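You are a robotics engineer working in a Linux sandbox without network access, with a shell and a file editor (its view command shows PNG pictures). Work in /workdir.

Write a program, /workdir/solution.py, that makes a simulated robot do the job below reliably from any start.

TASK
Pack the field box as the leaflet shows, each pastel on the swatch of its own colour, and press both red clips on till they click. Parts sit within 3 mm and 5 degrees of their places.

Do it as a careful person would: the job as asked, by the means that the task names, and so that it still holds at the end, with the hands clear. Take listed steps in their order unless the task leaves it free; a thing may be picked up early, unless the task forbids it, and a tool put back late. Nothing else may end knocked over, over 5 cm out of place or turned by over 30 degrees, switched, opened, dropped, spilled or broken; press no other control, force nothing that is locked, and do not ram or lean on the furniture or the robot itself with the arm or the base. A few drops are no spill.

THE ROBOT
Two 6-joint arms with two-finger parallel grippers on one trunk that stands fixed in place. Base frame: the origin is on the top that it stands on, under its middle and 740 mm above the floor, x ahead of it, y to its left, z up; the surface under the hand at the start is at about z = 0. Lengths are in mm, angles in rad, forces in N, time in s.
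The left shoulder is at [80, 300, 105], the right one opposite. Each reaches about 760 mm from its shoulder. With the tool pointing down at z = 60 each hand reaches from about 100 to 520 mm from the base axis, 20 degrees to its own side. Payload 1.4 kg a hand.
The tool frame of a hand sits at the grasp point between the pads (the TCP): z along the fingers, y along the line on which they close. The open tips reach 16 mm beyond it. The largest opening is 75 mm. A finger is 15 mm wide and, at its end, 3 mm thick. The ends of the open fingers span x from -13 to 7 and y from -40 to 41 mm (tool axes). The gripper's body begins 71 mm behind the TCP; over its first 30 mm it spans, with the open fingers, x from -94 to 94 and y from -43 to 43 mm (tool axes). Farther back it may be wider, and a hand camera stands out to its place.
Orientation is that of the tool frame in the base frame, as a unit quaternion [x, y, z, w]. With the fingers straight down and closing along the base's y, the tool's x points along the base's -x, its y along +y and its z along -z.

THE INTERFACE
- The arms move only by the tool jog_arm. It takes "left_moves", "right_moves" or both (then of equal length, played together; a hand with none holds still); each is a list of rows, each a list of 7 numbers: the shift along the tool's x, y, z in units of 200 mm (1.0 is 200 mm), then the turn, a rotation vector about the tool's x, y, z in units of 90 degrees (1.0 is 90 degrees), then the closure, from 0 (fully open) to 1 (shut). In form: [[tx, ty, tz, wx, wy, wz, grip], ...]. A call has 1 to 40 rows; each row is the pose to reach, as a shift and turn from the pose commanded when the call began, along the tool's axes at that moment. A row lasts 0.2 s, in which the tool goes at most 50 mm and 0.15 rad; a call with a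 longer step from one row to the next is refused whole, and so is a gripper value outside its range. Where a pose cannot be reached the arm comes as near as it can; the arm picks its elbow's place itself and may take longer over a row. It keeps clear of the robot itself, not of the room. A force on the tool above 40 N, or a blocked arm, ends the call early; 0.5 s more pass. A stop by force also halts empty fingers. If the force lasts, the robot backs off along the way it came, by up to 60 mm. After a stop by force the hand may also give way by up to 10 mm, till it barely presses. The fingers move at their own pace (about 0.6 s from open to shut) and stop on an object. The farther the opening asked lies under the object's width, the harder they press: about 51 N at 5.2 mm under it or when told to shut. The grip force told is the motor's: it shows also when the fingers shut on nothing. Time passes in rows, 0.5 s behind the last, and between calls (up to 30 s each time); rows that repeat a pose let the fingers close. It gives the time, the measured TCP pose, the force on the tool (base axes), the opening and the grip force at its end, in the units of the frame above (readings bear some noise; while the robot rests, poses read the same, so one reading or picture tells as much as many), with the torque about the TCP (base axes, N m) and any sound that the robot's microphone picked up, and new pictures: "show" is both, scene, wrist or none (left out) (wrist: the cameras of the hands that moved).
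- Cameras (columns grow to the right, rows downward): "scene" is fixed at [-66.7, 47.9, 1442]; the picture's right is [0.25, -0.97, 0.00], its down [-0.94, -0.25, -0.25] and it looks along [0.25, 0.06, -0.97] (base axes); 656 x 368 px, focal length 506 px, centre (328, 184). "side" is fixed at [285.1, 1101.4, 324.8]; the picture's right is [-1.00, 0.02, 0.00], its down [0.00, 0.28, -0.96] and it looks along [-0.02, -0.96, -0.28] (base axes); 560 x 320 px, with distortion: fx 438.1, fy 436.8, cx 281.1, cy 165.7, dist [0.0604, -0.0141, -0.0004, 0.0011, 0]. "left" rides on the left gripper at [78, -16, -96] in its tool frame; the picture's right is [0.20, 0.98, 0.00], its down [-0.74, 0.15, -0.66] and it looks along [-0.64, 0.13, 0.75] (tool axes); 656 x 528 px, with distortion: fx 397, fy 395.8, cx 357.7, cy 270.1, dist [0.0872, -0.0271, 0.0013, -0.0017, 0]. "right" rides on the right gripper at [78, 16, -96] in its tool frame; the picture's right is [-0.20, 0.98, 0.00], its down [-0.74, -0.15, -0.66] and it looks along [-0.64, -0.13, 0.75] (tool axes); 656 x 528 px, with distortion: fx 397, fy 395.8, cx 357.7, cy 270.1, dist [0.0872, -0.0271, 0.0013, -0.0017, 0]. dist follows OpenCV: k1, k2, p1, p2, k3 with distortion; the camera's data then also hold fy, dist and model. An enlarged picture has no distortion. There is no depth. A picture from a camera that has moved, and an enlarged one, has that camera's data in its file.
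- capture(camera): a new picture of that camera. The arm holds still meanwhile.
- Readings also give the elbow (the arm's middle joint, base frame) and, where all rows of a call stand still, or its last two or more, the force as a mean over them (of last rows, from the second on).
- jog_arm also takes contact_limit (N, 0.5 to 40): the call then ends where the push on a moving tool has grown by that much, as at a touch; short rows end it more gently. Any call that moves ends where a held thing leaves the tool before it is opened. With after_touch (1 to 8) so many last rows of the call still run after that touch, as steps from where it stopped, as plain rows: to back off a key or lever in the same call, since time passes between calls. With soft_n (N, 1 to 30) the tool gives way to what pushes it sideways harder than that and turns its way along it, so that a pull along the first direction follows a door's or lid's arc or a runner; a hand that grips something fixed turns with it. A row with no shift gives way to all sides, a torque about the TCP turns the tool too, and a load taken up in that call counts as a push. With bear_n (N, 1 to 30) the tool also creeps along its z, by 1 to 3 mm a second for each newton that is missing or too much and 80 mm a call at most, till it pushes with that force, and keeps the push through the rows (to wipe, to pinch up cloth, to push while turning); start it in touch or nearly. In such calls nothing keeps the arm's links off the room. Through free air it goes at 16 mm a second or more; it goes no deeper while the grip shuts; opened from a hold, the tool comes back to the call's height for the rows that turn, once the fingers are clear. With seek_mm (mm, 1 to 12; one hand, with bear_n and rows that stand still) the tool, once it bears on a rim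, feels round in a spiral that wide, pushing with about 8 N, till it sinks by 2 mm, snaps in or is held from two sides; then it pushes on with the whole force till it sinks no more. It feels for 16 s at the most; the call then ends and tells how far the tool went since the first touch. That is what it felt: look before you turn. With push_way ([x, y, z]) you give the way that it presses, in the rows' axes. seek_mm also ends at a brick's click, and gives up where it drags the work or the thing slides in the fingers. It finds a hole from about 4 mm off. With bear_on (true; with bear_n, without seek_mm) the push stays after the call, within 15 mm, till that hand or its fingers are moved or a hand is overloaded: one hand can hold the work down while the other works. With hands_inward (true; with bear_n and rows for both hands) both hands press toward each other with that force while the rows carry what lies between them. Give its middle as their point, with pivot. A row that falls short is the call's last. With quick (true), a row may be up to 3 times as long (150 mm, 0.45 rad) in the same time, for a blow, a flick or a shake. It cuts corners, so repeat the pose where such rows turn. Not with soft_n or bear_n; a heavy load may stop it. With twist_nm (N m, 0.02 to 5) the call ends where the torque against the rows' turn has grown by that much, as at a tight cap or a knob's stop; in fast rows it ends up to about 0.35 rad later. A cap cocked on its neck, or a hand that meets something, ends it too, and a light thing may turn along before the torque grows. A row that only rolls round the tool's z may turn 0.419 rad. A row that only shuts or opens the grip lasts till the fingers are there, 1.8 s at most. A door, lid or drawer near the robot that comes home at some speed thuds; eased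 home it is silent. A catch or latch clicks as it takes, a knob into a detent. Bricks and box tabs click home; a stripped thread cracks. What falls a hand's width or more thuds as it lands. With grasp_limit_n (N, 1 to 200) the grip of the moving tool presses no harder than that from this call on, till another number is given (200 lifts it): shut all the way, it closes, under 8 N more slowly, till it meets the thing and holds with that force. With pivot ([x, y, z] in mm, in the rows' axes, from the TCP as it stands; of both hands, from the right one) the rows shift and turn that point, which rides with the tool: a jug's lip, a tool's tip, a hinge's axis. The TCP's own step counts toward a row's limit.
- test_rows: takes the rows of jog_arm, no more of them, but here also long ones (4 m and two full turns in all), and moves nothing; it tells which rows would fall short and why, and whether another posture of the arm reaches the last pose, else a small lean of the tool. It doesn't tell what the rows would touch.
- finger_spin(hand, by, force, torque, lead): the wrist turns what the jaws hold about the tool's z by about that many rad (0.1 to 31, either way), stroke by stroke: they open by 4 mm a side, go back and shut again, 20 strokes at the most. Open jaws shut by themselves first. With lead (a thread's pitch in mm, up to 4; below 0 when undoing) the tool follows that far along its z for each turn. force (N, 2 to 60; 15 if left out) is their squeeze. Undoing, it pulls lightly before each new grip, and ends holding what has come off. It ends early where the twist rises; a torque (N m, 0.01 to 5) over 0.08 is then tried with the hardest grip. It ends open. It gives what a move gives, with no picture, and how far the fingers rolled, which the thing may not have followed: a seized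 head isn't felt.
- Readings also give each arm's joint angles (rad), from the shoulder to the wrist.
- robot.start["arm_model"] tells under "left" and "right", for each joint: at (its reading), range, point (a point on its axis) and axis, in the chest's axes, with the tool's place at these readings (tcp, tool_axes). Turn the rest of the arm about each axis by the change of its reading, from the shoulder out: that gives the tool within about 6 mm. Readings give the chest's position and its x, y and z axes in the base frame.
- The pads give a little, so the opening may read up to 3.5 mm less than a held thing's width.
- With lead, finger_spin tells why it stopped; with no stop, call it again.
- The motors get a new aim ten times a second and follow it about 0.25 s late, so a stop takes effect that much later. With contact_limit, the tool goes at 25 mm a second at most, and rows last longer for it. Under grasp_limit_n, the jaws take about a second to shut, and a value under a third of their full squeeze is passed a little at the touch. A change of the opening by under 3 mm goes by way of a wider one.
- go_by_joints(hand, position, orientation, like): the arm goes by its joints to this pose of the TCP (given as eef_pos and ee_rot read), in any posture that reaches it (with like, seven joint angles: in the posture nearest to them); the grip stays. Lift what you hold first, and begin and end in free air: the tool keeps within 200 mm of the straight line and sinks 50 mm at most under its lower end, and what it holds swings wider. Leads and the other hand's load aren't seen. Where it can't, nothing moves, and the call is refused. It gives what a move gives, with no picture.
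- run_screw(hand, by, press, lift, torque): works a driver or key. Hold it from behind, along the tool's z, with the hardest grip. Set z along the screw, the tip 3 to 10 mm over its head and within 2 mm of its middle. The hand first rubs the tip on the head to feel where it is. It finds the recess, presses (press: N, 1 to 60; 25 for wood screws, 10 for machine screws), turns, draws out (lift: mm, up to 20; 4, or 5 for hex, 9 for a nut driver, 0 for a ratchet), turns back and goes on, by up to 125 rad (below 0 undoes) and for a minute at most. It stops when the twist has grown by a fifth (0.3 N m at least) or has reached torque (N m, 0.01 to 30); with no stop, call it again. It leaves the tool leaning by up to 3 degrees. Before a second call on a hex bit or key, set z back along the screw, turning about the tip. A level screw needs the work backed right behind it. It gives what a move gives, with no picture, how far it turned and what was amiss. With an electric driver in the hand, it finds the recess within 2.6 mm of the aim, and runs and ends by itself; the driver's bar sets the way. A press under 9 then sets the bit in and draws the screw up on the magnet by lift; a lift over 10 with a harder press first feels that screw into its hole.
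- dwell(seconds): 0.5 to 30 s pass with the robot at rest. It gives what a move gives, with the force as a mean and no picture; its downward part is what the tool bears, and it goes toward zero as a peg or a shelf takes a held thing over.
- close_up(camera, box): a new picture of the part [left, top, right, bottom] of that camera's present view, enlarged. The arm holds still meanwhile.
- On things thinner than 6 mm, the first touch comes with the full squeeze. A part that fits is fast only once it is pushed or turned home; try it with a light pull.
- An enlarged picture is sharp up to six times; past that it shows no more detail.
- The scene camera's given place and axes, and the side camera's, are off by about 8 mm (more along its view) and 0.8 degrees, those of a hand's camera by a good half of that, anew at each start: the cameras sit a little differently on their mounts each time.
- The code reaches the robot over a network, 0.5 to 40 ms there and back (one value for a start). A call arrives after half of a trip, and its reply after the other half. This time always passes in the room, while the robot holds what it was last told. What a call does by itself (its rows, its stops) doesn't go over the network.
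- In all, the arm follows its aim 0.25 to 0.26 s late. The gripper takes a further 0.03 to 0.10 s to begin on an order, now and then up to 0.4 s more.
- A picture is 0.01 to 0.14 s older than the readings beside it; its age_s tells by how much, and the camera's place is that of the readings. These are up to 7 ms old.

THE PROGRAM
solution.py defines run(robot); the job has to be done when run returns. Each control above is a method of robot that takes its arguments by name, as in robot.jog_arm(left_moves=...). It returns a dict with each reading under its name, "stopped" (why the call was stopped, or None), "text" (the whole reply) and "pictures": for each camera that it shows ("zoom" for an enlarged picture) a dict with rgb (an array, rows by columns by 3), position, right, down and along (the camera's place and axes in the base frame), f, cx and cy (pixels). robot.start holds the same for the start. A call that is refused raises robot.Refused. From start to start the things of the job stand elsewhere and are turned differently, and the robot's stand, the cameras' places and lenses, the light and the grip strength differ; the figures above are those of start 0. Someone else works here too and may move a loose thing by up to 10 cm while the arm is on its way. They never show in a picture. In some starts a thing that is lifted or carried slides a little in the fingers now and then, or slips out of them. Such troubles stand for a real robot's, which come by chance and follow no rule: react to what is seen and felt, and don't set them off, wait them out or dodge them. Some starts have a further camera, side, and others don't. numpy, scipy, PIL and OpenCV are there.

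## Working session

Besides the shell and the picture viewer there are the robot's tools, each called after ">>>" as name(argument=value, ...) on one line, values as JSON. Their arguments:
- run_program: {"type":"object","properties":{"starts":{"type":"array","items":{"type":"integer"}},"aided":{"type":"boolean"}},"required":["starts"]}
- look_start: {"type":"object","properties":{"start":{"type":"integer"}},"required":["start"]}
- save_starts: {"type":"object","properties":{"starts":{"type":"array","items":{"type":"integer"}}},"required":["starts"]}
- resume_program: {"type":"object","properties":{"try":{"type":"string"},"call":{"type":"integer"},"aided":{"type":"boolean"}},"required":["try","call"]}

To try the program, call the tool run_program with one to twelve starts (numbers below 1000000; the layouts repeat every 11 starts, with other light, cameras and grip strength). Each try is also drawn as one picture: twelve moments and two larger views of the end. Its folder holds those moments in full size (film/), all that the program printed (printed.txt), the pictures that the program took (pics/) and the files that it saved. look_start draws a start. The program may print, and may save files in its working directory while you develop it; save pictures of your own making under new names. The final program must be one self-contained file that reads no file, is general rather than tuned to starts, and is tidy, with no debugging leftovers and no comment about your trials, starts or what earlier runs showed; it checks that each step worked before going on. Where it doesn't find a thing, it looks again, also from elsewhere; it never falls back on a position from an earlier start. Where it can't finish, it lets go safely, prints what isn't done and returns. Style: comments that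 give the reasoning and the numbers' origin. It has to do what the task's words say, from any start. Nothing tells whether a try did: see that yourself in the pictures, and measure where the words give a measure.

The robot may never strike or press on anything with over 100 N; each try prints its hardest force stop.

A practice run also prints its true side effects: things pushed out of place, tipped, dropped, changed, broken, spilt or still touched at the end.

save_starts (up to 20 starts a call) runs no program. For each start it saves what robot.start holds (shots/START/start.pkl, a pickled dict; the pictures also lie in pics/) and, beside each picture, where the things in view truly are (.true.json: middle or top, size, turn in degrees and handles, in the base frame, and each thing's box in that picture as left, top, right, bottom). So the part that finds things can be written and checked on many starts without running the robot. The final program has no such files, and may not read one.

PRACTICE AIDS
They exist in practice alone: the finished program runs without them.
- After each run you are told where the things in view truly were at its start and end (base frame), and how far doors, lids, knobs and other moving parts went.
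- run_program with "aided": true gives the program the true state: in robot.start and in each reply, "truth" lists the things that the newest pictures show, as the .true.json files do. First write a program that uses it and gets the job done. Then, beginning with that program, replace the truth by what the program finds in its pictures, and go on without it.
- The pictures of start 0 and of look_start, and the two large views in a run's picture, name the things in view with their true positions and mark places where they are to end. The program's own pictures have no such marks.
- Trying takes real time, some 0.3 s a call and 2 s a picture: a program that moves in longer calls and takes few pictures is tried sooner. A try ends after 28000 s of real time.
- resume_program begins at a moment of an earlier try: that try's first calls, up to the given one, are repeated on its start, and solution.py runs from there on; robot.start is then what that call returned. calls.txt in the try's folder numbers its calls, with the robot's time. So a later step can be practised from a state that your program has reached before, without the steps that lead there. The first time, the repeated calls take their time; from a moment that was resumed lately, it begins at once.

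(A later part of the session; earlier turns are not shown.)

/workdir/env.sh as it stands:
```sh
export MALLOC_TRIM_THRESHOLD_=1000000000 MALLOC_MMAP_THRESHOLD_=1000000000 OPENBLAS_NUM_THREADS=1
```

View /workdir/runs/049_start130/film.png

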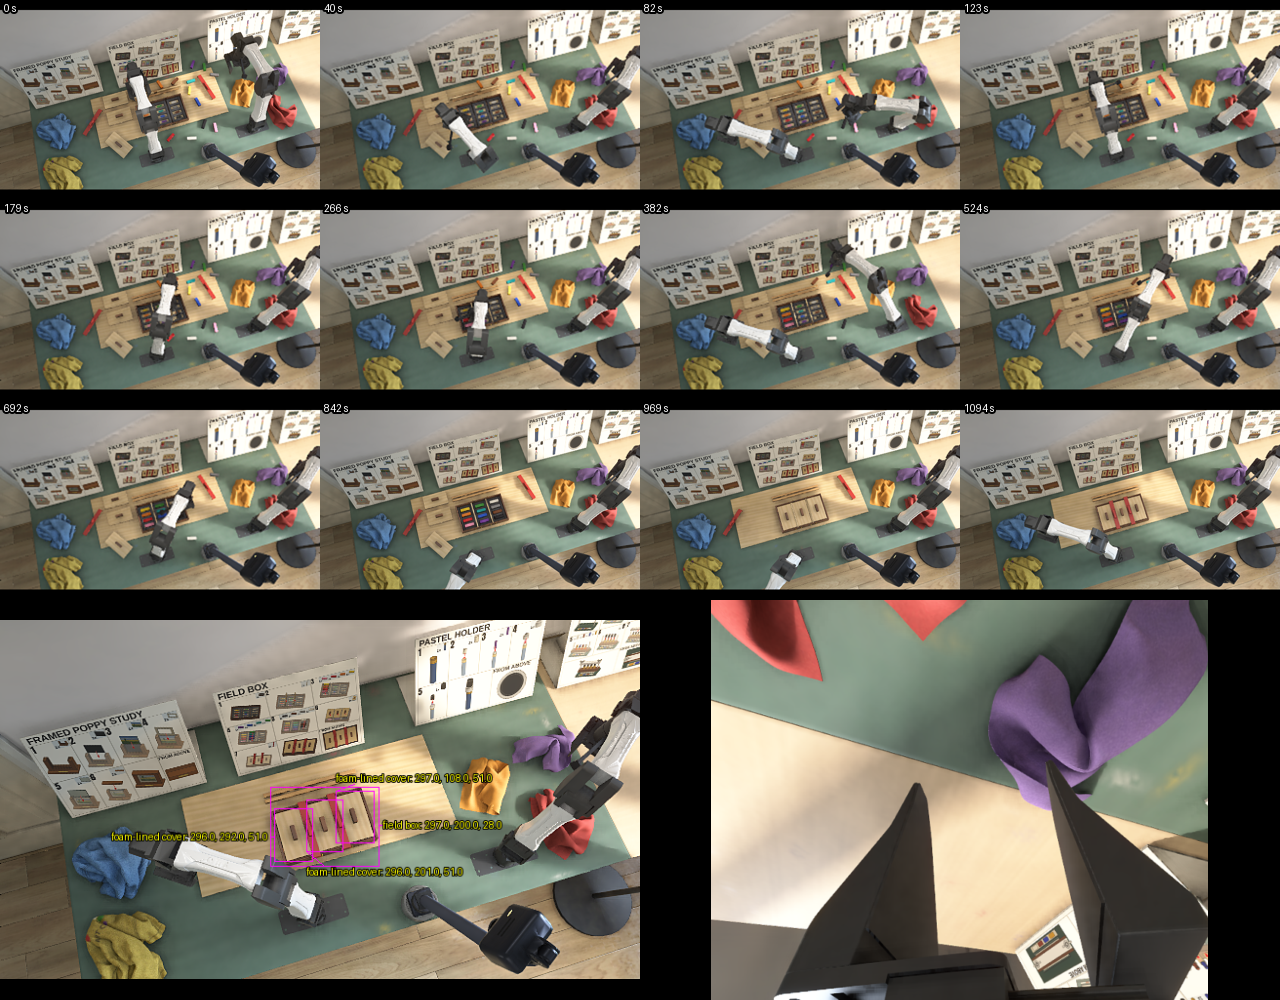

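```bash
cd /workdir/dev; . ../env.sh; for s in 140 141 142 144 149 143; do echo == $s; grep -n -i -E "SOUND|click" ../runs/049_start$s/trace.txt | cut -c1-150; done; echo; grep -c "SOUND pop" ../runs/045*/printed.txt | head -3; cat hook.py
```

```text
== 140
751:[441] SOUND pop
== 141
668:[350] SOUND pop
== 142
702:[368] SOUND pop
== 144
708:[371] SOUND pop
== 149
733:[410] SOUND pop
== 143

../runs/045_start119/printed.txt:0
../runs/045_start129/printed.txt:0
../runs/045_start130/printed.txt:0


# ================= DEV HOOK
import pickle as _pk, time as _tm, traceback as _tb, sys as _sys
np.set_printoptions(precision=2,suppress=True,linewidth=200)
_LOG=[]; _N=[0]; _T0=_tm.time(); _TXT=open('trace.txt','w')
def _p(*a): print(f'[{_N[0]}]',*a,file=_TXT,flush=True)
def _who(n=2):
    f=_sys._getframe(n); o=[]
    while f and len(o)<3:
        if f.f_code.co_name[0] not in '_<' and f.f_code.co_name not in('go','drive','travel','fit_blocks'): o.append(f.f_code.co_name)
        f=f.f_back
    return '<'.join(o[:2])
def _six(d): return '(%.1f %.1f %.1f | %.1f %.1f %.1f)'%(*d[:3],*np.degrees(d[3:]))
class _Rec:
    def __init__(s,robot):
        s._r=robot; s.start=robot.start; s.Refused=robot.Refused; s._note('start',{},robot.start)
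    def _note(s,name,kw,r):
        for k,p in r.get('pictures',{}).items(): p['_file']=f'{_N[0]:03d}_{k}'
        _LOG.append(('call',_N[0],name,kw,{k:({c:{a:b for a,b in p.items() if a!='rgb'} for c,p in v.items()} if k=='pictures' else v) for k,v in r.items()}))
    def __getattr__(s,name):
        f=getattr(s._r,name)
        def call(**kw):
            _N[0]+=1; r=f(**kw); s._note(name,kw,r); ('heard' in r and r['heard']!='snap') and _p('SOUND',r['heard']); return r
        return call
_of=View.of.__func__
def _vof(cls,picture,T=None,gain=1.0):
    v=_of(cls,picture,T,gain); v._meta={a:b for a,b in picture.items() if a!='rgb'}; return v
View.of=classmethod(_vof)
_fb=fit_blocks
def fit_blocks(views,blocks,guess,doubt,others=None,**o):
    t=_tm.process_time(); f=_fb(views,blocks,guess,doubt,others,**o); v=views[0]
    if hasattr(v,'_meta'):
        _LOG.append(('fit',_N[0],_who(),dict(meta=v._meta,T=v.T,gain=v.gain,solids=list(v.solids),blocks=blocks,guess=guess,doubt=doubt,others=others,o=o,out=f.T,support=f.support)))
        _p('  fit',_who(),'sup %.2f n%d'%(f.support,f.count),'d',_six(gap(guess,f.T)),'t%.1f'%(_tm.process_time()-t))
    return f
_dr=Arm.drive
def _drive(s,path,look=False):
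    try: _dr(s,path,look)
    finally:
        T=s.tool(); G=s.tool(path[-1]); R=s.reply
        snd=['HEARD '+str(R['heard'])] if 'heard' in R else []
        _p(s.name[0],_who(),'n%d'%len(path),'at',T[:3,3].round(),'err',_six(np.r_[T[:3,3]-G[:3,3],rotvec(T[:3,:3]@G[:3,:3].T)]),'F',np.round(R[s.name+'_contact_force']),'w%.1f'%s.opening,'t%.0f'%R['time_s'],*snd)
Arm.drive=_drive
_gr=Arm.grip
def _grip(s,force=None):
    _gr(s,force); _p(s.name[0],'grip',force,'at',s.tool()[:3,3].round(),'w%.1f'%s.opening,'f%.0f'%s.reply[s.name+'_gripper_force'])
Arm.grip=_grip
_re=Arm.reaches
_ea=Arm.edge_away
def _edge(s): _p('EDGE',s.name,s.balks); _ea(s)
Arm.edge_away=_edge
def _reach(s,T,m):
    r=_re(s,T,m); r or _p('  REFUSED',s.name[0],T[:3,3].round(),str(_LOG[-1][4]['text'])[:110]); return r
Arm.reaches=_reach
_ap=apparent
def apparent(view,part,T,seat):
    a=_ap(view,part,T,seat); _p('SEATED',part.name,round(a,1)); return a
_lo=Job.lower
def _lower(s,arm,seat):
    r=_lo(s,arm,seat); _p('LOWER' if r else 'MISSED',arm.part.name,'%.1f %.1f'%stray(arm.part,arm.tool()@arm.held,arm.box@seat)); return r
Job.lower=_lower
_hu=Job.hunt
def _hunt(s,part):
    _p('HUNT',part.name); _hu(s,part); _p('HUNT found',part.T[:3,3].round(),np.degrees(rotvec(part.T[:3,:3])).round())
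Job.hunt=_hunt
_si=Setback.__init__
def _sinit(s,*a): _si(s,*a); _p('SETBACK',*a)
Setback.__init__=_sinit
_so=Survey.solve_offsets
def _solve(s,sights,guess,doubt):
    _so(s,sights,guess,doubt); _p('offsets',*[np.degrees(a.offsets).round(1) for a in s.arms],'box',s.box[:3,3].round(1),np.degrees(rotvec(s.box[:3,:3])).round(1))
    if len(sights)>=8 and doubt[2]<1:
        for arm,q,seen in sights: _p('    res',arm.name[0],q.round(2),_six(gap(s.box,arm.tool(q)@arm.mount@seen)))
Survey.solve_offsets=_solve
_sv=Survey.survey
def _survey(s,*a,**k):
    _sv(s,*a,**k); _LOG.append(('survey',_N[0],dict(fix=s.fix,box=s.box,parts=[(p.name,p.T,p.packed) for p in s.parts]))); P=s.plan; img=P.raw[...,::-1].copy(); img[P.clutter==0]//=2; img[P.leaflets>0]//=np.array([1,2,2],np.uint8)
    for T,b in s.things():
        cv2.polylines(img,[cv2.convexHull(P.project(apply(T,corners(b))).reshape(-1,2).astype(np.int32))],True,(0,255,255),1)
    cv2.imwrite('plan_%03d.jpg'%_N[0],np.rot90(img).copy())
    _p('survey box',s.box[:3,3].round(1),round(heading(s.box),1),'missing',[p.name for p in s.parts if p.T is None and not p.packed])
Survey.survey=_survey
_lsa=linear_sum_assignment
def linear_sum_assignment(c):
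    r,k=_lsa(c); f=_sys._getframe(1)
    if f.f_code.co_name=='sightings':
        A,P=f.f_locals['apart'],f.f_locals['parts']; free=[i for i in range(len(A)) if i not in r]
        _p('COSTS',' '.join('%s %.1f/%.1f'%(P[j].name[:4],c[i,j] if i<len(A) else 99,min([c[m,j] for m in free]+[99])) for i,j in zip(r,k)))
    return r,k
_ch=Job.choose
def _choose(s,part):
    a,g=_ch(s,part); _p('CHOOSE',part.name,a.name,'at',part.T[:3,3].round(),'side',g.side,'slant %.0f'%(180-slant(g.held)),'cost %.1f'%g.cost,'open %.0f'%g.opening,'room %.1f'%s.room(apply(part.T@g.reach,hand_points(g.opening)),part)); return a,g
Job.choose=_choose
def _state(j):
    r=lambda a:np.round(a,6).tolist()
    return dict(fix=r(j.fix),box=r(j.box),racks=[r(T) for T in j.racks],parts=[(p.name,r(p.seat),p.packed) for p in j.parts],arms=[(r(a.offsets),r(a.mount),r(a.gain),r(a.aim),a.closure) for a in j.arms])
_pack=Job.pack
def _pk2(s,part):
    _LOG.append(('state',_N[0],_state(s))); _p('PACK',part.name); return _pack(s,part)
Job.pack=_pk2
def _resume(S):
    ai=Arm.__init__
    def init(s,robot,name):
        class R: start=dict(robot.start,pictures={name:dict(position=[0,0,0],right=[1,0,0],down=[0,1,0],along=[0,0,1])})
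        ai(s,R,name); s.robot=robot
    Arm.__init__=init
    def prepare(j):
        j.fix,j.box,j.racks=np.array(S['fix']),np.array(S['box']),[np.array(T) for T in S.get('racks',[])]
        by={p.name:p for p in j.parts}; j.parts=[by[n] for n,_,_ in S['parts']]
        for p,(n,seat,packed) in zip(j.parts,S['parts']):
            p.packed=packed
            if p.kind=='pastel': p.seat=np.array(seat)
        for a,(o,m,g,aim,c) in zip(j.arms,S['arms']):
            a.offsets,a.mount,a.gain,a.closure=np.array(o),np.array(m),np.array(g),min(c,.9); a.sync()
        j.survey()
    Job.prepare=prepare
_run=run
def run(robot):
    try: _run(_Rec(robot))
    except BaseException: _p(_tb.format_exc()); print(_tb.format_exc()[-600:])
    finally:
        _pk.dump(_LOG,open('log.pkl','wb')); print('calls',_N[0],'real %.0f cpu %.0f'%(_tm.time()-_T0,_tm.process_time()))
```

```bash
cd /workdir; cat src/g_job.py src/h_work.py
```

```text
# ---------------------------------------------------------------- taking stock

class Survey(Scene):
    """Keeps the scene up to date with the scene camera, and the arms true to it."""

    def __init__(self, robot):
        super().__init__()
        self.robot, self.arms = robot, [Arm(robot, 'left'), Arm(robot, 'right')]
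        self.fix = np.eye(4)        # corrects the scene camera's given pose
        self.gauged = False         # whether the hands have measured the box's height and tilt

    def photograph(self, low, high, enlarged=True):
        """A plan of a region, from close-ups that have about the plan's own resolution."""
        picture = self.robot.capture(camera='scene')['pictures']['scene']
        whole = View.of(picture, self.fix @ camera_pose(picture))
        points = grid(*np.linspace(low, high, 30).T, [Plan.LEVEL])
        reach = np.min([np.linalg.norm(points - arm.base, axis=1) for arm in self.arms], 0)
        pixels = whole.project(points[whole.sees(points) & (reach < 620)])
        full = np.array(whole.valid.shape[::-1])
        size = full * min(Plan.PIXEL * whole.focal[0] / whole.T[2, 3], 1)
        first, span = pixels.min(0), np.ptp(pixels, axis=0)
        count, views = np.ceil(span / (size - 6)), [whole]
        for index in grid(*map(np.arange, count)) if enlarged else []:
            corner = (first + span * (index + 0.5) / count - size / 2).clip(0, full - size)
            if ((pixels > corner) & (pixels < corner + size)).all(1).sum() > 3:
                reply = self.robot.close_up(camera='scene', box=[int(v) for v in (*corner, *(corner + size))])
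                views.append(View.of(reply['pictures']['zoom'], whole.T))
        return Plan(views, low, high)

    def find_box(self, plan):
        """From straight above the box's height and tilt hardly show, so they stay as a hand has
        measured them unless others fit clearly better; far better, if the box has not been moved."""
        blocks = np.vstack([BOX, self.contents()])
        guesses = [T for _, T in plan.rectangles(np.array(block(144, 84, (0, RIM), WALNUT)), 5)]
        if self.box is not None:    # its ends look alike, and nobody turns it by a quarter turn
            guesses = [T @ turn(z=180 * (T[:3, 0] @ self.box[:3, 0] < 0)) for T in guesses]
        fit = max((fit_blocks([plan], blocks, T, spread(3, 3, 4, 2, 2, 1), reach=5) for T in guesses),
                  key=lambda f: f.support)
        for T in [] if self.box is None else [self.box, levelled(fit.T, self.box)]:
            level = fit_blocks([plan], blocks, T, spread(3, 3, 0.2, 0.1, 0.1, 1))
            pixels = plan.project([B[:3, 3] for B in (self.box, level.T, fit.T)])
            stayed = self.gauged and np.ptp(pixels, axis=0).max() < 5
            if level.support > max(fit.support - (0.3 if stayed else 0.1), 0.5):
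                fit = level
                break
        if fit.support < 0.5:
            raise Setback('the box is not in sight')
        self.box = fit.T

    def read_swatches(self):
        """Turn the box's frame the leaflet's way round, and seat each pastel on its swatch.
        Where the colours leave a doubt of under two deviations, the leaflet decides."""
        pastels = [p for p in self.parts if p.kind == 'pastel']
        seen = np.array(swatch_colours(self.plan, self.box))
        costs = colour_distance(seen[:, None], np.array([swatch_colour(p) for p in pastels]))
        if np.trace(costs[::-1]) < np.trace(costs):
            self.box, costs = self.box @ turn(z=180), costs[::-1]
        order = linear_sum_assignment(costs - 2 * np.eye(len(pastels)))[1]
        first = self.parts.index(pastels[0])
        for k, (x, y) in enumerate(POCKETS):
            self.parts[first + k] = pastels[order[k]]
            pastels[order[k]].seat = pose((x, y, SWATCH))

    def follow_box(self, plan):
        """Find the box anew, and with it whatever lies loose in it."""
        riders, before = [p for p in self.parts if self.in_box(p)], self.box
        self.find_box(plan)
        for part in riders:
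            part.T = self.box @ inv(before) @ part.T
        for arm in self.arms:
            arm.box = self.box

    def survey(self, kinds=('cover', 'clip', 'divider', 'pastel'), wide=False):
        """Swing the arms out of view and find the box and the loose parts, big ones first so
        that their handles are not taken for pastels. The kit lies mostly to the left."""
        self.arms[0].rest(2.3)
        self.arms[1].rest()
        if self.box is None or wide:
            self.find_box(self.photograph((-20, -800), (740, 800), enlarged=False))
        middle, half = (0, 920) if wide else (self.box[1, 3] * 0.5 + 100, 640)
        self.plan = self.photograph((-160 if wide else -20, middle - half), (740, middle + half))
        self.follow_box(self.plan)
        if kinds:
            self.plan.rule_out(self.box, BOX_HULL)
        for kind in kinds:
            parts = [p for p in self.parts if p.kind == kind and not p.packed and not self.in_box(p)]
            for part, T in zip(parts, sightings(self.plan, parts) if parts else []):
                if T is not None:
                    part.T = T
                    self.plan.rule_out(T, part.blocks)
                elif part.failures > 1:     # until then a hand tries where it was last seen
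                    part.lose()
        self.racks = self.racks or [p.T for p in self.parts if p.kind == 'divider' and p.T is not None]
        self.plan.map_clutter()

    def viewpoints(self, arm, count):
        """Readings from which this hand sees much of the box, as unlike each other as can be.
        The arm is not calibrated yet and may be 30 mm off, so they keep 45 mm clear."""
        points = apply(self.box, grid(np.linspace(-140, 140, 9), np.linspace(-80, 80, 5), [FOAM_TOP]))
        options = []
        for x, y, z, yaw, lean, tilt in grid(np.arange(-160, 161, 80), np.arange(-240, 241, 80), [115, 150],
                                             [-60, -30, 0, 30, 60], [0, -20], [-12, 0, 12]):
            place = np.r_[self.box[:2, 3] + [x, y], z]
            out = place - arm.base
            T = pose(place) @ turn(z=np.degrees(np.arctan2(out[1], out[0]))) @ turn(x=tilt, y=lean) @ turn(z=yaw) @ DOWN
            q = arm.joints(T, 0.1)
            if q is not None and np.hypot(*out[:2]) > 150:
                p = apply(inv(T @ arm.mount), points)       # the fingers fill the picture's lower half
                seen = (abs(p[:, 0]) < 0.7 * p[:, 2]) & (abs(p[:, 1] / p[:, 2] + 0.3) < 0.35) & (p[:, 2] > 0)
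                options.append((seen.mean(), q))
        most = max((share for share, _ in options), default=0)
        options = [q for share, q in sorted(options, key=lambda o: -o[0]) if share > 0.6 * most
                   and self.room(arm.body(q, 75)[::3]) > 45]
        chosen = options[:1]
        while len(chosen) < min(count, len(options)):
            chosen.append(max(options, key=lambda q: np.linalg.norm((q - chosen) * [2, 3, 3, 2, 2, 0.7], axis=1).min()))
        return chosen[:1] + sorted(chosen[1:], key=lambda q: q[5])

    def solve_offsets(self, sights, guess, doubt):
        """The joints' offsets and the box's pose that explain all (arm, readings, box in the
        camera's frame). Play and sag leave some 2 mm and 0.4 degrees unexplained."""
        def misfit(x):
            box = guess @ nudge(x[12:])
            for arm, offsets in zip(self.arms, x[:12].reshape(2, 6)):
                arm.offsets = offsets
            return np.concatenate([x[:12] / 0.04, x[12:] / doubt] + [
                gap(box, arm.tool(q) @ arm.mount @ seen) / spread(2, 2, 2, 0.4, 0.4, 0.4) for arm, q, seen in sights])
        scale = np.r_[[0.01] * 12, 3, 3, 3, [0.01] * 3]
        x = least_squares(misfit, np.zeros(18), x_scale=scale, loss='soft_l1', f_scale=2).x
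        misfit(x)
        self.box = guess @ nudge(x[12:])

    def calibrate(self, looks):
        """Let both hands look at the box from several postures. That gives each joint's offset,
        each camera's mount and exposure, and the error in the scene camera's pose."""
        self.survey(kinds=())
        self.read_swatches()
        before, sights, doubt = self.box, [], spread(20, 20, 8, 2, 2, 1.5)
        for arm, count in zip(self.arms, (looks + 1, looks)):       # the left arm has more to do
            pictures, gains = [self.robot.start['pictures'][arm.name]], []
            arm.open_to(75)
            for q in self.viewpoints(arm, count):
                arm.travel(q, look=True)
                pictures.append(arm.reply['pictures'][arm.name])
                view = arm.view()
                T = match_box(view, self.box, self.box_in_colour(), spread(25, 25, 15, 3, 3, 3) / (2 if gains else 1))
                view = View.of(pictures[-1], view.T, camera_gain(view, T))
                view.hide(arm.tool(), hand_solids(75))
                fit = fit_blocks([view], BOX, T, spread(2, 2, 5, 2, 2, 1), reach=5)
                if fit.support > 0.6:
                    gains.append(camera_gain(view, fit.T))
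                    sights.append((arm, arm.read, inv(view.T) @ fit.T))
                    self.solve_offsets(sights, before, doubt)
            if len(gains) < 2 or not arm.fit_mount(pictures):
                raise Setback(f'the {arm.name} hand does not see the box or its own fingers')
            arm.gain = np.median(gains, 0)
            arm.rest()
        self.solve_offsets(sights, before, doubt)
        if slant(self.box) < 2.5:       # so nothing is under it: it lies on the board
            lying, doubt = pose((0, 0, BOARD_TOP)), spread(20, 20, 0.7, 0.1, 0.1, 1.5)
        else:                           # its lowest corner is on the board or the table
            low = apply(self.box, corners(BOX)[0])[:, 2].min()
            lying, doubt = pose((0, 0, BOARD_TOP / 2 - low)) @ self.box, spread(20, 20, 2, 1, 1, 1.5)
        self.solve_offsets(sights, levelled(before, lying), doubt)
        true, self.box = self.box, before
        self.find_box(self.photograph(before[:2, 3] - 280, before[:2, 3] + 280))
        if np.linalg.norm(self.box[:2, 3] - before[:2, 3]) > 5:
            raise Setback('the box was moved meanwhile')
        middle = (0, 0, FOAM_TOP)
        change = pose(apply(true, middle)) @ turn(z=heading(true) - heading(before)) @ pose(-apply(before, middle))
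        self.fix, self.box, self.gauged = change @ self.fix, true, True


# ---------------------------------------------------------------- handling the parts

def stray(part, T, seat):
    """How far a part at T is from a seat: its corners' greatest sideways and upward miss."""
    points = corners(part.blocks)[0, ::2]
    miss = apply(inv(seat) @ T, points) - points
    return np.linalg.norm(miss[:, :2], axis=1).max(), miss[:, 2].max()


def apparent(view, part, T, seat):
    """The same miss for its top corners, across the line of sight, which a picture tells best."""
    top = corners(part.blocks)[0, 1::2]
    sight, miss = unit(apply(seat, top) - view.T[:3, 3]), apply(T, top) - apply(seat, top)
    return np.linalg.norm(np.cross(miss, sight), axis=1).max()


def way_in(part, end):
    """A part's poses on its way into the box, in its seat's frame.

    Covers and clips go straight down their chamfers. The places of dividers and pastels have
    none at their ends and are only some 2 mm longer than they, which is the way that the camera
    judges worst. So one end goes in first, short of its wall, slides up to that, and then the
    other end comes down. A step is that end's shift and height, and the slant in degrees.
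    """
    if part.kind == 'pastel':
        steps = ([(-2, 11, 5)] + [(-4, height, 10) for height in (11, 9, 7.5, 6, 4.5, 2, 0)]
                 + [(shift, 0, 10) for shift in (-1, 2, 4)] + [(4, 0, angle) for angle in (8, 6, 4, 2)]
                 + [(shift, -1, 0) for shift in (4, 2, 0)])
    elif part.kind == 'divider':    # its grooves are 4 mm deep, so it cannot stay as far short
        steps = ([(-1, 36, 2.5)] + [(-1.5, height, 5) for height in (36, 34.5, 33, 31.5, 30, 28.5, 27, 25)]
                 + [(shift, 25, 5) for shift in (0.5, 2, 3)] + [(3, 25, angle) for angle in (4, 3, 2, 1, 0)]
                 + [(max(height - 13, 0) / 4, height, 0) for height in range(23, -2, -3)])
    else:
        heights = *(part.entry + np.linspace(3, -5, 7)), *range(part.entry - 5, 0, -4), -1
        steps = [(0, height, 0) for height in heights]
    tip = np.array([end * part.hold[3], 0, 0])
    return [pose(tip + [end * shift, 0, height]) @ turn(y=end * angle) @ pose(-tip) for shift, height, angle in steps]


class Job(Survey):
    """The map stays as the scene camera gives it, since that keeps neighbours true to each
    other. What a hand sees differs from it by that arm's errors and steers only that hand."""

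    def __init__(self, robot):
        super().__init__(robot)
        self.setbacks = 0       # how many there have been in a row
        self.presses = {}       # for each clip on the box: which arm pressed it, and from where

    def make_way(self, arm):
        """Park the other arm, and cruise 20 mm over the highest thing; cloths reach 50 mm."""
        top = max([apply(T, corners(blocks))[..., 2].max() for T, blocks in self.things()] + [50])
        for other in self.arms:
            other.cruise = top + 20
            if other is not arm and other.aim[0] * other.side < 0.8:
                other.rest()

    def spot(self, view, part):
        """Search a hand's whole picture for a part, on the ground and at three levels in the box."""
        middle = view.on_level(view.centre * [1, 0.7], 0)[:2]
        plan = Overhead([view], middle - 240, middle + 240)
        taken = [p.T if p.T is not None else self.box @ p.seat for p in self.parts if p.T is not None or p.packed]
        rivals = [p.mark[6:9] for p in self.parts if p.kind == part.kind and p.T is None and not p.packed]
        best = 0.7, None
        for ground in (BOARD_TOP / 2, *(self.box[2, 3] + np.array([SWATCH + 4, SWATCH + 17, RIM]))):
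            for _, T in plan.rectangles(part.mark, 25, ground):
                colour, mottle = paint(view, apply(T, top_points(part)))
                inside = (abs(apply(inv(self.box), T[:3, 3])[:2]) < (150, 90)).all()
                if mottle > 2 or inside != (ground > BOARD_TOP) or likeness(colour, part.mark[6:9]) < 0.5:
                    continue
                own, wood, *others = colour_distance(colour, np.array([part.mark[6:9], BOARD, *rivals]))
                if own > min(wood + 2, *others):    # a rack's rail is nearly as wide as a pastel
                    continue
                fit = fit_blocks([view], part.blocks, T, spread(2, 2, 5, 6, 6, 3))
                # What lies at a slant outside the box, or amid clutter, is more likely a cloth's fold.
                odd = not inside and (slant(fit.T) > 15 or self.plan.clutter_gap(fit.T[None, :3, 3]) < 1)
                score = fit.support - 0.2 * odd - 0.15 * sum(np.linalg.norm(p - fit.T[:2, 3]) < 25 for p in part.absent)
< truncated lines 250-404 >
...0.2, doubt / 3)
        fit = fit_blocks([view], marks, guess, slack, others)
        if fit.support < 0.7:       # the search may have been led off by a shadow's edge
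            close = fit_blocks([view], marks, guess, slack, others, start=guess, reach=2)
            fit = max(fit, close, key=lambda f: f.support)
        if fit.count > 350 and fit.support < (0.85 if doubt > 2 else 0.7):
            slack = spread(doubt + 1, doubt + 1, 4, 2, 2, 1.5)
            free = [fit_blocks([view], marks, guess @ pose((0, 0, rise)), slack, others) for rise in (-4, 0, 4)]
            fit = max(fit, *free, key=lambda f: f.support - 0.04 * (f in free))
        # Covers leave no colours to go by; after two setbacks the box has just been found twice.
        checked = self.setbacks < 2 and not any(p.packed for p in self.parts if p.kind == 'cover')
        if fit.support < 0.5 or (checked and pocket_off(view, fit.T, self.box_in_colour())):
            raise Setback('the box is not where it was')
        arm.box = fit.T
        if fit.count > 500 and fit.support > 0.72:
            self.box = self.box @ nudge(gap(self.box, levelled(self.box, fit.T)) / 2)

    def see_both(self, arm, doubt=2):
        view = arm.view()
        self.see_load(arm, view)
        self.see_box(arm, view, doubt)

    def let_go(self, arm, way=()):
        arm.open_to(arm.width + 8)
        arm.grip()
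        arm.part = None
        for T in way:
            arm.drive(arm.line(T, 3))
        arm.rise()

    def set_down(self, arm):
        part = arm.part
        self.make_way(arm)
        T = self.free_spot(arm, self.arms)
        arm.travel(arm.lifted(arm.near(T @ putting(arm)[0])), look=True)
        try:
            self.see_load(arm, arm.view())
        except Setback:
            pass        # the arm is soft enough to set it down however it hangs
        down, *away = (T @ hand for hand in putting(arm))
        path = arm.line(pose((0, 0, -4)) @ down, 12)
        arm.drive(path + path[-1:] * 2)
        part.T = T
        part.regrips += 1
        self.let_go(arm, away)

    def abandon(self, arm):
        """As a last resort, lower the load where it is till it rests on something, and let go."""
        points = apply(arm.tool() @ arm.held, corners(arm.part.blocks)).reshape(-1, 3)
        sink = next((s for s in range(0, 400, 4) if self.room(points - [0, 0, s]) < 0), np.inf)
        path = arm.line(pose((0, 0, -min(sink, points[:, 2].min()))) @ arm.tool(), 12)
        arm.drive(path + path[-1:] * 2)
        self.let_go(arm)

    def lower(self, arm, seat):
        """Line the part up just over its opening, lower it, and tell whether it went in.

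        The aims swing by a little more than the joints' friction meanwhile, so that the box can
        guide it. After a miss they shift by a little more than the play, to one side and then to
        the other: for a pastel across, for the others, whose sides have chamfers, along the view."""
        part = arm.part
        for _ in range(4):
            goal = arm.box @ seat @ pose((0, 0, part.entry + 4)) @ inv(arm.held)
            arm.go(arm.line(goal, 15), look=True)
            if np.linalg.norm(arm.lag()[:2]) > 6:
                raise Setback(f'the {part.name} has caught on the box')
            self.see_both(arm)
            if stray(part, goal @ arm.held, arm.box @ seat)[0] < 1:
                break
        shift = (0, -1.3, 1.3)[part.misses % 3]
        hand = inv(arm.held) @ pose((0, shift, 0) if part.kind == 'pastel' else (shift, 0, 0))
        ends = [np.sign(arm.held[0, 0])] if part.kind == 'divider' else [1, -1]     # the end in view
        ways = [[arm.box @ seat @ T @ hand for T in way_in(part, end)] for end in ends]
        way = min(ways, key=lambda way: self.hand_cost(arm, way[len(way) // 2], arm.width, part))
        path = [arm.near(T) + 1.2 * arm.FRICTION * (-1) ** k for k, T in enumerate(way)]
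        arm.drive(path + [arm.near(arm.box @ seat @ pose((0, 0, -1.5)) @ inv(arm.held))] * 2, look=True)
        if arm.clicked:
            return True
        if part.kind != 'divider':      # its groove hides its end; on the rim it holds the hand 10 mm up
            self.see_both(arm)
        aside, above = stray(part, arm.tool() @ arm.held, arm.box @ seat)
        return aside < 8 and above < min(part.entry - 2.5, 7.5)     # else an end may be on the rim

    def press(self, arm):
        """Press a clip on with the open fingertips, beside its handle. Fingers that grip it may
        pull it loose again, which takes only some 8 N. The arm gives 0.75 N for each mm that its
        aim lies too deep: about 12, 16 and 22 N here."""
        arm.open_to(arm.width + 8)
        arm.grip()
        rest = arm.tool(arm.aim)
        for depth in (16, 22, 30):
            path = arm.line(pose((0, 0, -depth)) @ rest, 3)
            arm.drive(path + path[-1:] * 2)
            if arm.clicked:
                break
        arm.go(arm.line(rest, 8))

    def fastened(self):
        return sum(arm.clicks for arm in self.arms)

    def fasten(self):
        """Press the clips anew if the sounds tell that one is loose; they do not tell which."""
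        clips = [part for part in self.presses if part.packed]
        for part in clips:
            if self.fastened() < len(clips):
                arm, aim = self.presses[part]
                self.make_way(arm)
                arm.open_to(75)
                arm.travel(aim, settle=True)
                arm.clicked, arm.width = False, 2 * part.hold[3]
                self.press(arm)
                arm.rise()
        if self.fastened() < len(clips):
            raise Setback('a clip has not clicked')

    def inspect(self, arm, part, seat):
        """Look at a part in the box from its side, where a raised end shows best."""
        arm.open_to(75)
        arm.travel(self.lookout(arm, arm.box @ seat, [90, -90]), look=True)
        view, others = arm.view(), moved(np.vstack([BOX, self.contents()]), inv(seat))
        bare = arm.view()
        bare.hide(arm.box @ seat, corners(part.blocks))
        self.see_box(arm, bare, 3)
        seat = arm.box @ seat
        snug = fit_blocks([view], part.blocks, seat, spread(0.7, 0.5, 1, 1, 0.5, 0.5), others, start=seat, reach=2)
        loose = fit_blocks([view], part.blocks, seat, spread(2, 1.5, 4, 3, 3.5, 1.5), others, normal=1)
        fit = loose if loose.support > snug.support + 0.1 else snug
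        limit = 2.4 if self.setbacks < 2 else 3     # the task allows 3 mm; at first, less the camera's error
        if fit.support < 0.45 or apparent(view, part, fit.T, seat) > limit:
            part.T = self.box @ inv(arm.box) @ (fit.T if fit.support > 0.45 else seat)
            part.misses += 1
            raise Setback(f'the {part.name} does not sit right')

    def insert(self, arm, seat):
        """Bring the held part to its seat, let go and look whether it sits there."""
        part = arm.part
        arm.travel(arm.lifted(arm.near(arm.box @ seat @ pose((0, 0, part.entry + 4)) @ inv(arm.held))), look=True)
        self.see_both(arm, 5)
        for _ in range(3):
            if self.seating(arm, part, arm.held, arm.width)[0] > 25:
                return      # it has turned in the fingers
            if self.lower(arm, seat):
                break
            part.misses += 1
        else:
            return
        part.T = self.box @ seat
        if part.kind == 'clip':
            self.presses[part] = arm, arm.aim
            self.press(arm)
        # Until it has been looked at, it may stand on the rim.
        arm.cruise = max(arm.cruise, self.box[2, 3] + RIM + part.blocks[:, 5].max() + 8)
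        self.let_go(arm)
        if not arm.clicked:
            self.inspect(arm, part, seat)
        part.T, part.packed = None, True

    def holder(self, part):
        return next((arm for arm in self.arms if arm.part is part), None)

    def empty_hands(self, but=None):
        for arm in self.arms:
            if arm.part not in (None, but):
                self.set_down(arm)

    def locate(self, part):
        self.empty_hands(but=part)
        if part.T is None and not self.holder(part):
            self.hunt(part)

    def see_roll(self, part):
        """Find how far a clip is rolled over. From one side its outline fits several rolls, so
        look from both, as far as there is room. A near tie goes to its standing upright."""
        ground = pose((0, 0, apply(part.T, corners(CLIP))[..., 2].min()))
        T, fits = levelled(part.T @ pose((0, 0, 18)), ground), [(0.55, part.T)]
        arm = self.watcher(T[:2, 3])
        for angle in (90, -90):
            q = self.lookout(arm, T, [angle])
            if self.room(arm.body(q, 75)) > 5 and arm.agrees(arm.way_to(q)):
                arm.travel(q, look=True)
                view = arm.view()
                for seen, patch in red_bars(view, T)[:1]:
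                    if np.linalg.norm(gap(T, seen)[:3]) < 60:       # else it is the other clip
                        fits += [fit_roll(view, seen, patch, roll) for roll in range(-165, 181, 15)]
        part.T = max(fits, key=lambda fit: fit[0] + 0.03 * (slant(fit[1]) < 10))[1]

    def turn_upright(self, part):
        """A clip that has slipped from the fingers or been missed may lie on its side or back."""
        for _ in range(3):
            self.see_roll(part)
            if not toppled(part):
                return
            self.set_down(self.pick(part))
        raise Setback(f'the {part.name} does not stay on its legs')

    def pack(self, part):
        """Pack a part, by way of a free spot where it must change hands or grips."""
        for _ in range(3):
            self.locate(part)
            if part.kind == 'clip' and (part.last is not None or part.shunned) and not self.holder(part):
                self.turn_upright(part)
            arm = self.holder(part) or self.pick(part)
            self.make_way(arm)
            cost, seat = self.seating(arm, part, arm.held, arm.width)
            if cost < 3 * REGRIP:
                self.insert(arm, seat)
            if part.packed:
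                return
            self.set_down(arm)
        raise Setback(f'no grip on the {part.name} serves to pack it')

    def secure(self, part):
        """Make sure that a part is found and that the box does not rest on it."""
        self.locate(part)
        if self.pinned(part):
            self.pick(part)
            self.box, self.gauged = levelled(self.box, pose((0, 0, BOARD_TOP))), False
            self.empty_hands()
            self.survey()

    def free_hand(self, arm):
        """After a setback: find out what a closed hand has, and open it unless that is a free part."""
        part, arm.part = arm.part, None
        arm.grip()
        if part and arm.clicked and part.kind == 'clip':    # lifting it would lift the box
            part.T, part.packed = None, True
            self.presses.setdefault(part, (arm, arm.aim))
        elif part and arm.closure == 1 and arm.holding():
            if arm.reply[arm.name + '_contact_force'][2] > -3.5:    # a part alone reads 2 N at most
                arm.part = part
                return
            part.T = self.box @ part.seat       # the box hangs on it, so put both down again
            sink = (arm.tool() @ arm.held)[2, 3] - part.T[2, 3]
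            arm.drive(arm.line(pose((0, 0, -sink)) @ arm.tool(), 4))
        elif part:
            part.last = arm.tool()[:2, 3]
        arm.width = arm.opening
        self.let_go(arm)

    def recover(self, thorough):
        """Get the hands clear, then look at everything anew. A part that is still held stays so
        at first, as the box may have been moved onto a spot that was free."""
        for arm in self.arms:
            if arm.balks:
                arm.edge_away()
            if arm.part or arm.closure == 1:
                self.free_hand(arm)
        for arm in self.arms:
            if arm.part:
                arm.rest()
                try:
                    self.follow_box(self.photograph(self.box[:2, 3] - 320, self.box[:2, 3] + 320))
                finally:
                    if thorough:
                        self.set_down(arm)
        if self.plan is not None and not any(arm.part for arm in self.arms):
            self.survey(wide=thorough)

    def insist(self, tries, step, *arguments):
        """Try a step so many times and tell whether it worked. After a setback nothing is tried
        until the scene has been taken in again. A picture with nothing to fit in it may also
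        upset the arithmetic, which counts as a setback."""
        for _ in range(tries):
            try:
                if self.setbacks:
                    self.recover(thorough=self.setbacks > 1)
                step(*arguments)
                self.setbacks = 0
                return True
            except (Setback, self.robot.Refused, ValueError, TypeError, IndexError, cv2.error) as trouble:
                print('Setback:', trouble)
                self.setbacks += 1
        return False

    def prepare(self):
        for arm in self.arms:
            arm.sync()
        self.calibrate(4 + 2 * self.setbacks)
        self.survey()

    def work(self):
        """Follow the leaflet. No step begins before the one before it is complete."""
        ready = self.insist(3, self.prepare)
        if ready:
            propped = slant(self.box) > 2.5 or any(map(self.pinned, self.parts))
            for part in sorted(self.parts, key=lambda p: p.T is None):      # a propped box may hide some
                self.insist(2, self.secure, part)
            if propped:                 # now that it lies level, the box is a better gauge for the arms
                ready = self.insist(3, self.prepare)
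        for kind in KINDS if ready else []:
            if kind in KINDS[2:]:       # the pastels have left room to set things down
                self.insist(2, self.survey)
            parts = [p for p in self.parts if p.kind == kind]
            for part in parts * 3:
                if self.setbacks < 12:  # else three turns in a row have failed
                    self.insist(4, lambda: part.packed or self.pack(part))
            if not all(p.packed for p in parts):
                break
        self.insist(3, self.empty_hands)
        for arm in self.arms:
            if arm.part:
                self.setbacks = 0       # recovering may be just what fails
                self.insist(1, self.abandon, arm)
        self.insist(2, self.fasten)
        for arm in self.arms:
            self.insist(2, arm.rest)
        left = [p.name for p in self.parts if not p.packed]
        if left:
            print('Not packed:', ', '.join(left))
        elif self.fastened() < len(self.presses):
            print('All is packed, but a clip has not clicked.')
        else:
            print('All is packed, and both clips have clicked.')


def run(robot):
    Job(robot).work()
```

```bash
cd /workdir; sed -n 74,235p src/h_work.py
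```

```text
                # What lies at a slant outside the box, or amid clutter, is more likely a cloth's fold.
                odd = not inside and (slant(fit.T) > 15 or self.plan.clutter_gap(fit.T[None, :3, 3]) < 1)
                score = fit.support - 0.2 * odd - 0.15 * sum(np.linalg.norm(p - fit.T[:2, 3]) < 25 for p in part.absent)
                if (score > best[0] and fit.count > 30 and fit.T[2, 3] > ground - 10
                        and all(np.linalg.norm(gap(other, fit.T)[:3]) > 12 for other in taken)):
                    best = score, fit.T
        if best[1] is None and part.kind == 'clip':     # on its side it has no such top face
            return next((T for T, _ in red_bars(view, pose((*middle, BOARD_TOP / 2)))
                         if self.plan.clutter_gap(T[None, :3, 3]) > 0
                         and all(np.linalg.norm(gap(other, T)[:2]) > 25 for other in taken)), None)
        return best[1]

    def watcher(self, place):
        """Ready the arm that looks at a place most easily."""
        arm = min(self.arms, key=lambda a: abs(np.linalg.norm(place - a.base[:2]) - 350) - 40 * a.side)
        self.make_way(arm)
        arm.open_to(75)
        return arm

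    def hunt(self, part):
        """Look for a part that the scene camera does not show with the hands' cameras, first
        where it was lost. Each look takes in some 300 by 200 mm. What hides in glare or behind
        a wall from one side shows from another, so each new search turns the hand another way."""
        turns = np.array(([0, 45, -45], [90, 60], [-90, -60])[part.searches % 3])
        start = self.box[:2, 3] if part.last is None else part.last
        places = grid([110, 290, 470], np.arange(-340, 641, 196))
        for place in [start, *sorted(places, key=lambda p: np.linalg.norm(p - start))]:
            arm = self.watcher(place)
            out = place - arm.base[:2]
            T = pose((*(arm.base[:2] + unit(out) * np.linalg.norm(out).clip(200, 450)), 130))
            arm.travel(self.lookout(arm, T, np.degrees(np.arctan2(out[1], out[0])) + turns), look=True)
            view = arm.view()
            for T, blocks in self.things(box=BOX):
                view.hide(T @ pose((0, 0, -3)), corners(blocks))
            part.T = self.spot(view, part)
            if part.T is not None:
                return
        part.searches += 1
        part.last, part.absent = None, []       # so the doubtful places get another chance
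        raise Setback(f'the {part.name} is nowhere to be seen')

    def sight(self, arm, part, guess, doubt):
        """A loose part's pose by the hand's picture; None where it shows too poorly."""
        view = arm.view()
        for T, blocks in self.things(part, BOX):
            if np.linalg.norm(T[:3, 3] - part.T[:3, 3]) < 250:
                view.hide(guess @ inv(part.T) @ T, corners(blocks))
        if view.sees(apply(guess, top_points(part))).mean() < 0.35:
            return None
        up = abs(guess[2, :3]).argmax()

        def fit_within(aside, height, tilt, yaw, shift=0):
            slack = spread(*np.roll([height, aside, aside], up), *np.roll([yaw, tilt, tilt], up))
            return fit_blocks([view], part.blocks, guess @ pose((shift, 0, 0)), slack, normal=up)
        fit = fit_within(doubt, 2, 1.5, 1.5)
        if part.kind == 'divider' and fit.support < 0.95:
            # Its long edges fit wherever it ends. Count the points found, as an end may be out of view.
            slid = [fit_within(4, 2, 1.5, 1.5, shift) for shift in (-36, -24, -12, 12, 24, 36)]
            fit = max(fit, *slid, key=lambda f: (f.support - 0.4) * f.count - 4 * (f in slid))
        if fit.support < 0.6:
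            wider = fit_within(2.5 * doubt, doubt, 0.75 * doubt, 3.75)
            fit = max(fit, wider, key=lambda f: f.support - 0.1 * (f is wider))
        if fit.support > 0.45:
            return fit.T
        # From close by the hand's shadow may dim the edges, so a second try makes do with less.
        if fit.support < 0.2 or doubt > 3 or not self.setbacks:
            part.lose()
            raise Setback(f'the {part.name} is not where it was')
        return None

    def choose(self, part):
        """The cheapest way to take a part that the robot agrees to, with 3 mm to spare for the
        hand's own measure, and more where that kind of grasp has failed."""
        for arm, grasp in itertools.islice(self.options(part, self.arms), 150):
            self.make_way(arm)
            arm.open_to(grasp.opening)
            if arm.reaches(part.T @ grasp.reach, 3 + part.shunned.get((arm, grasp.side), 0)):
                return arm, grasp
        raise Setback(f'no arm gets at the {part.name}')

    def approach(self, arm, part, grasp):
        """Bring the hand high over a part, and tell where the part is by its picture."""
        arm.travel(arm.lifted(arm.near(part.T @ grasp.reach)), look=True)
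        T = self.sight(arm, part, part.T, 5)
        if T is None:       # it lies behind a wall, so look along that
            arm.travel(self.lookout(arm, part.T, [grasp.side + 90, grasp.side - 90]), look=True)
            T = self.sight(arm, part, part.T, 5)
        return part.T if T is None else T

    def close_in(self, arm, part, grasp, T):
        """Look again from just above the part, and bring the fingers round it."""
        for _ in range(3):
            arm.travel(arm.near(T @ grasp.above), look=True)
            before, T = T, self.sight(arm, part, T, 2.5)
            T = before if T is None else T
            if np.linalg.norm(gap(before, T)[:3]) < 5:
                break
        above = arm.near(T @ grasp.above)
        arm.go([above] + arm.line(T @ grasp.reach, 10, above), settle=True)
        if arm.lag()[2] > 7:
            raise Setback(f'a finger has met something by the {part.name}')
        return T

    def pick(self, part):
        """Take a part and tell which arm has it. A kind of grasp that fails is used less readily."""
        part.failures += 1
        for _ in range(2):
            arm, grasp = self.choose(part)
            key = arm, grasp.side
            part.shunned[key] = part.shunned.get(key, 0) + 4
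            T = self.approach(arm, part, grasp)
            if stray(part, T, part.T)[0] < 15:      # more than the arm's error: it has been moved
                break
            part.T = T
        T = self.close_in(arm, part, grasp, T)
        arm.grip(part.force)
        arm.clicked = False
        if not -3 < arm.opening - grasp.width < 2:
            raise Setback(f'the fingers missed the {part.name}')
        part.failures, part.shunned = 0, {}
        pull = 0
        if self.pinned(part):       # lifting would overturn the box, so draw it out lengthwise
            pull = 35 * np.sign(part.T[:3, 0] @ (part.T[:3, 3] - apply(self.box, self.over_box(part)).mean(0)))
        # The pads square the part up in three ways; in the others it keeps the hand's miss.
        arm.taken = arm.held = nudge(gap(arm.tool(), T @ grasp.reach) * [1, 0, 1, 0, 1, 0]) @ grasp.held
        arm.part, arm.width, part.origin, part.T = part, grasp.width, part.T @ pose((pull, 0, 0)), None
        if pull:
            arm.go(arm.line(T @ pose((pull, 0, 0)) @ grasp.reach, 2.5))
        return arm

    def see_load(self, arm, view):
        """Find how the part sits in the fingers. Along the pads it is off by up to 2 mm and
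        2 degrees from how it was taken. That it has slid farther is believed only if the picture
        shows it clearly, which a dark pastel between dark fingers seldom does."""
        blocks, tool = arm.part.blocks, arm.tool()
        across = abs(arm.held[1, :3]) > 0.7

        def fit_within(slack, swing=0, drop=0):
            doubt = spread(*np.where(across, 0.5, slack), *np.where(across, slack, 1))
            guess = tool @ pose((0, 0, drop)) @ turn(y=swing) @ arm.taken
            return fit_blocks([view], blocks, guess, doubt, normal=across.argmax())
        fit = fit_within(2)
        if fit.support < 0.9:       # a divider is seen so nearly end on that it needs more starts
            starts = grid([2], [-9, 9], [0, 5]) if arm.part.kind == 'divider' else []
            slid = max((fit_within(*start) for start in [[5], *starts]), key=lambda f: f.support)
            if slid.support > min(max(fit.support + 0.1, 0.8), fit.support + 0.35):
                fit, arm.taken = slid, inv(tool) @ slid.T
        if fit.support < 0.2:
            raise Setback(f'the {arm.part.name} is not in the fingers as it should be')
        if fit.support > 0.5:
            arm.held = inv(tool) @ fit.T
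        view.hide(tool @ arm.held, corners(blocks))

    def see_box(self, arm, view, doubt):
        """Packed dividers and covers have little play, so they serve as marks too. The box's
        height and tilt are measured only where much of it is in view, and else kept."""
        marks, others = np.vstack([BOX, self.contents(KINDS[::2])]), self.contents(KINDS[1::2])
        guess, slack = levelled(arm.box, self.box), spread(doubt, doubt, 2, 0.2, 0.2, doubt / 3)
        fit = fit_blocks([view], marks, guess, slack, others)
        if fit.support < 0.7:       # the search may have been led off by a shadow's edge
            close = fit_blocks([view], marks, guess, slack, others, start=guess, reach=2)
            fit = max(fit, close, key=lambda f: f.support)
```

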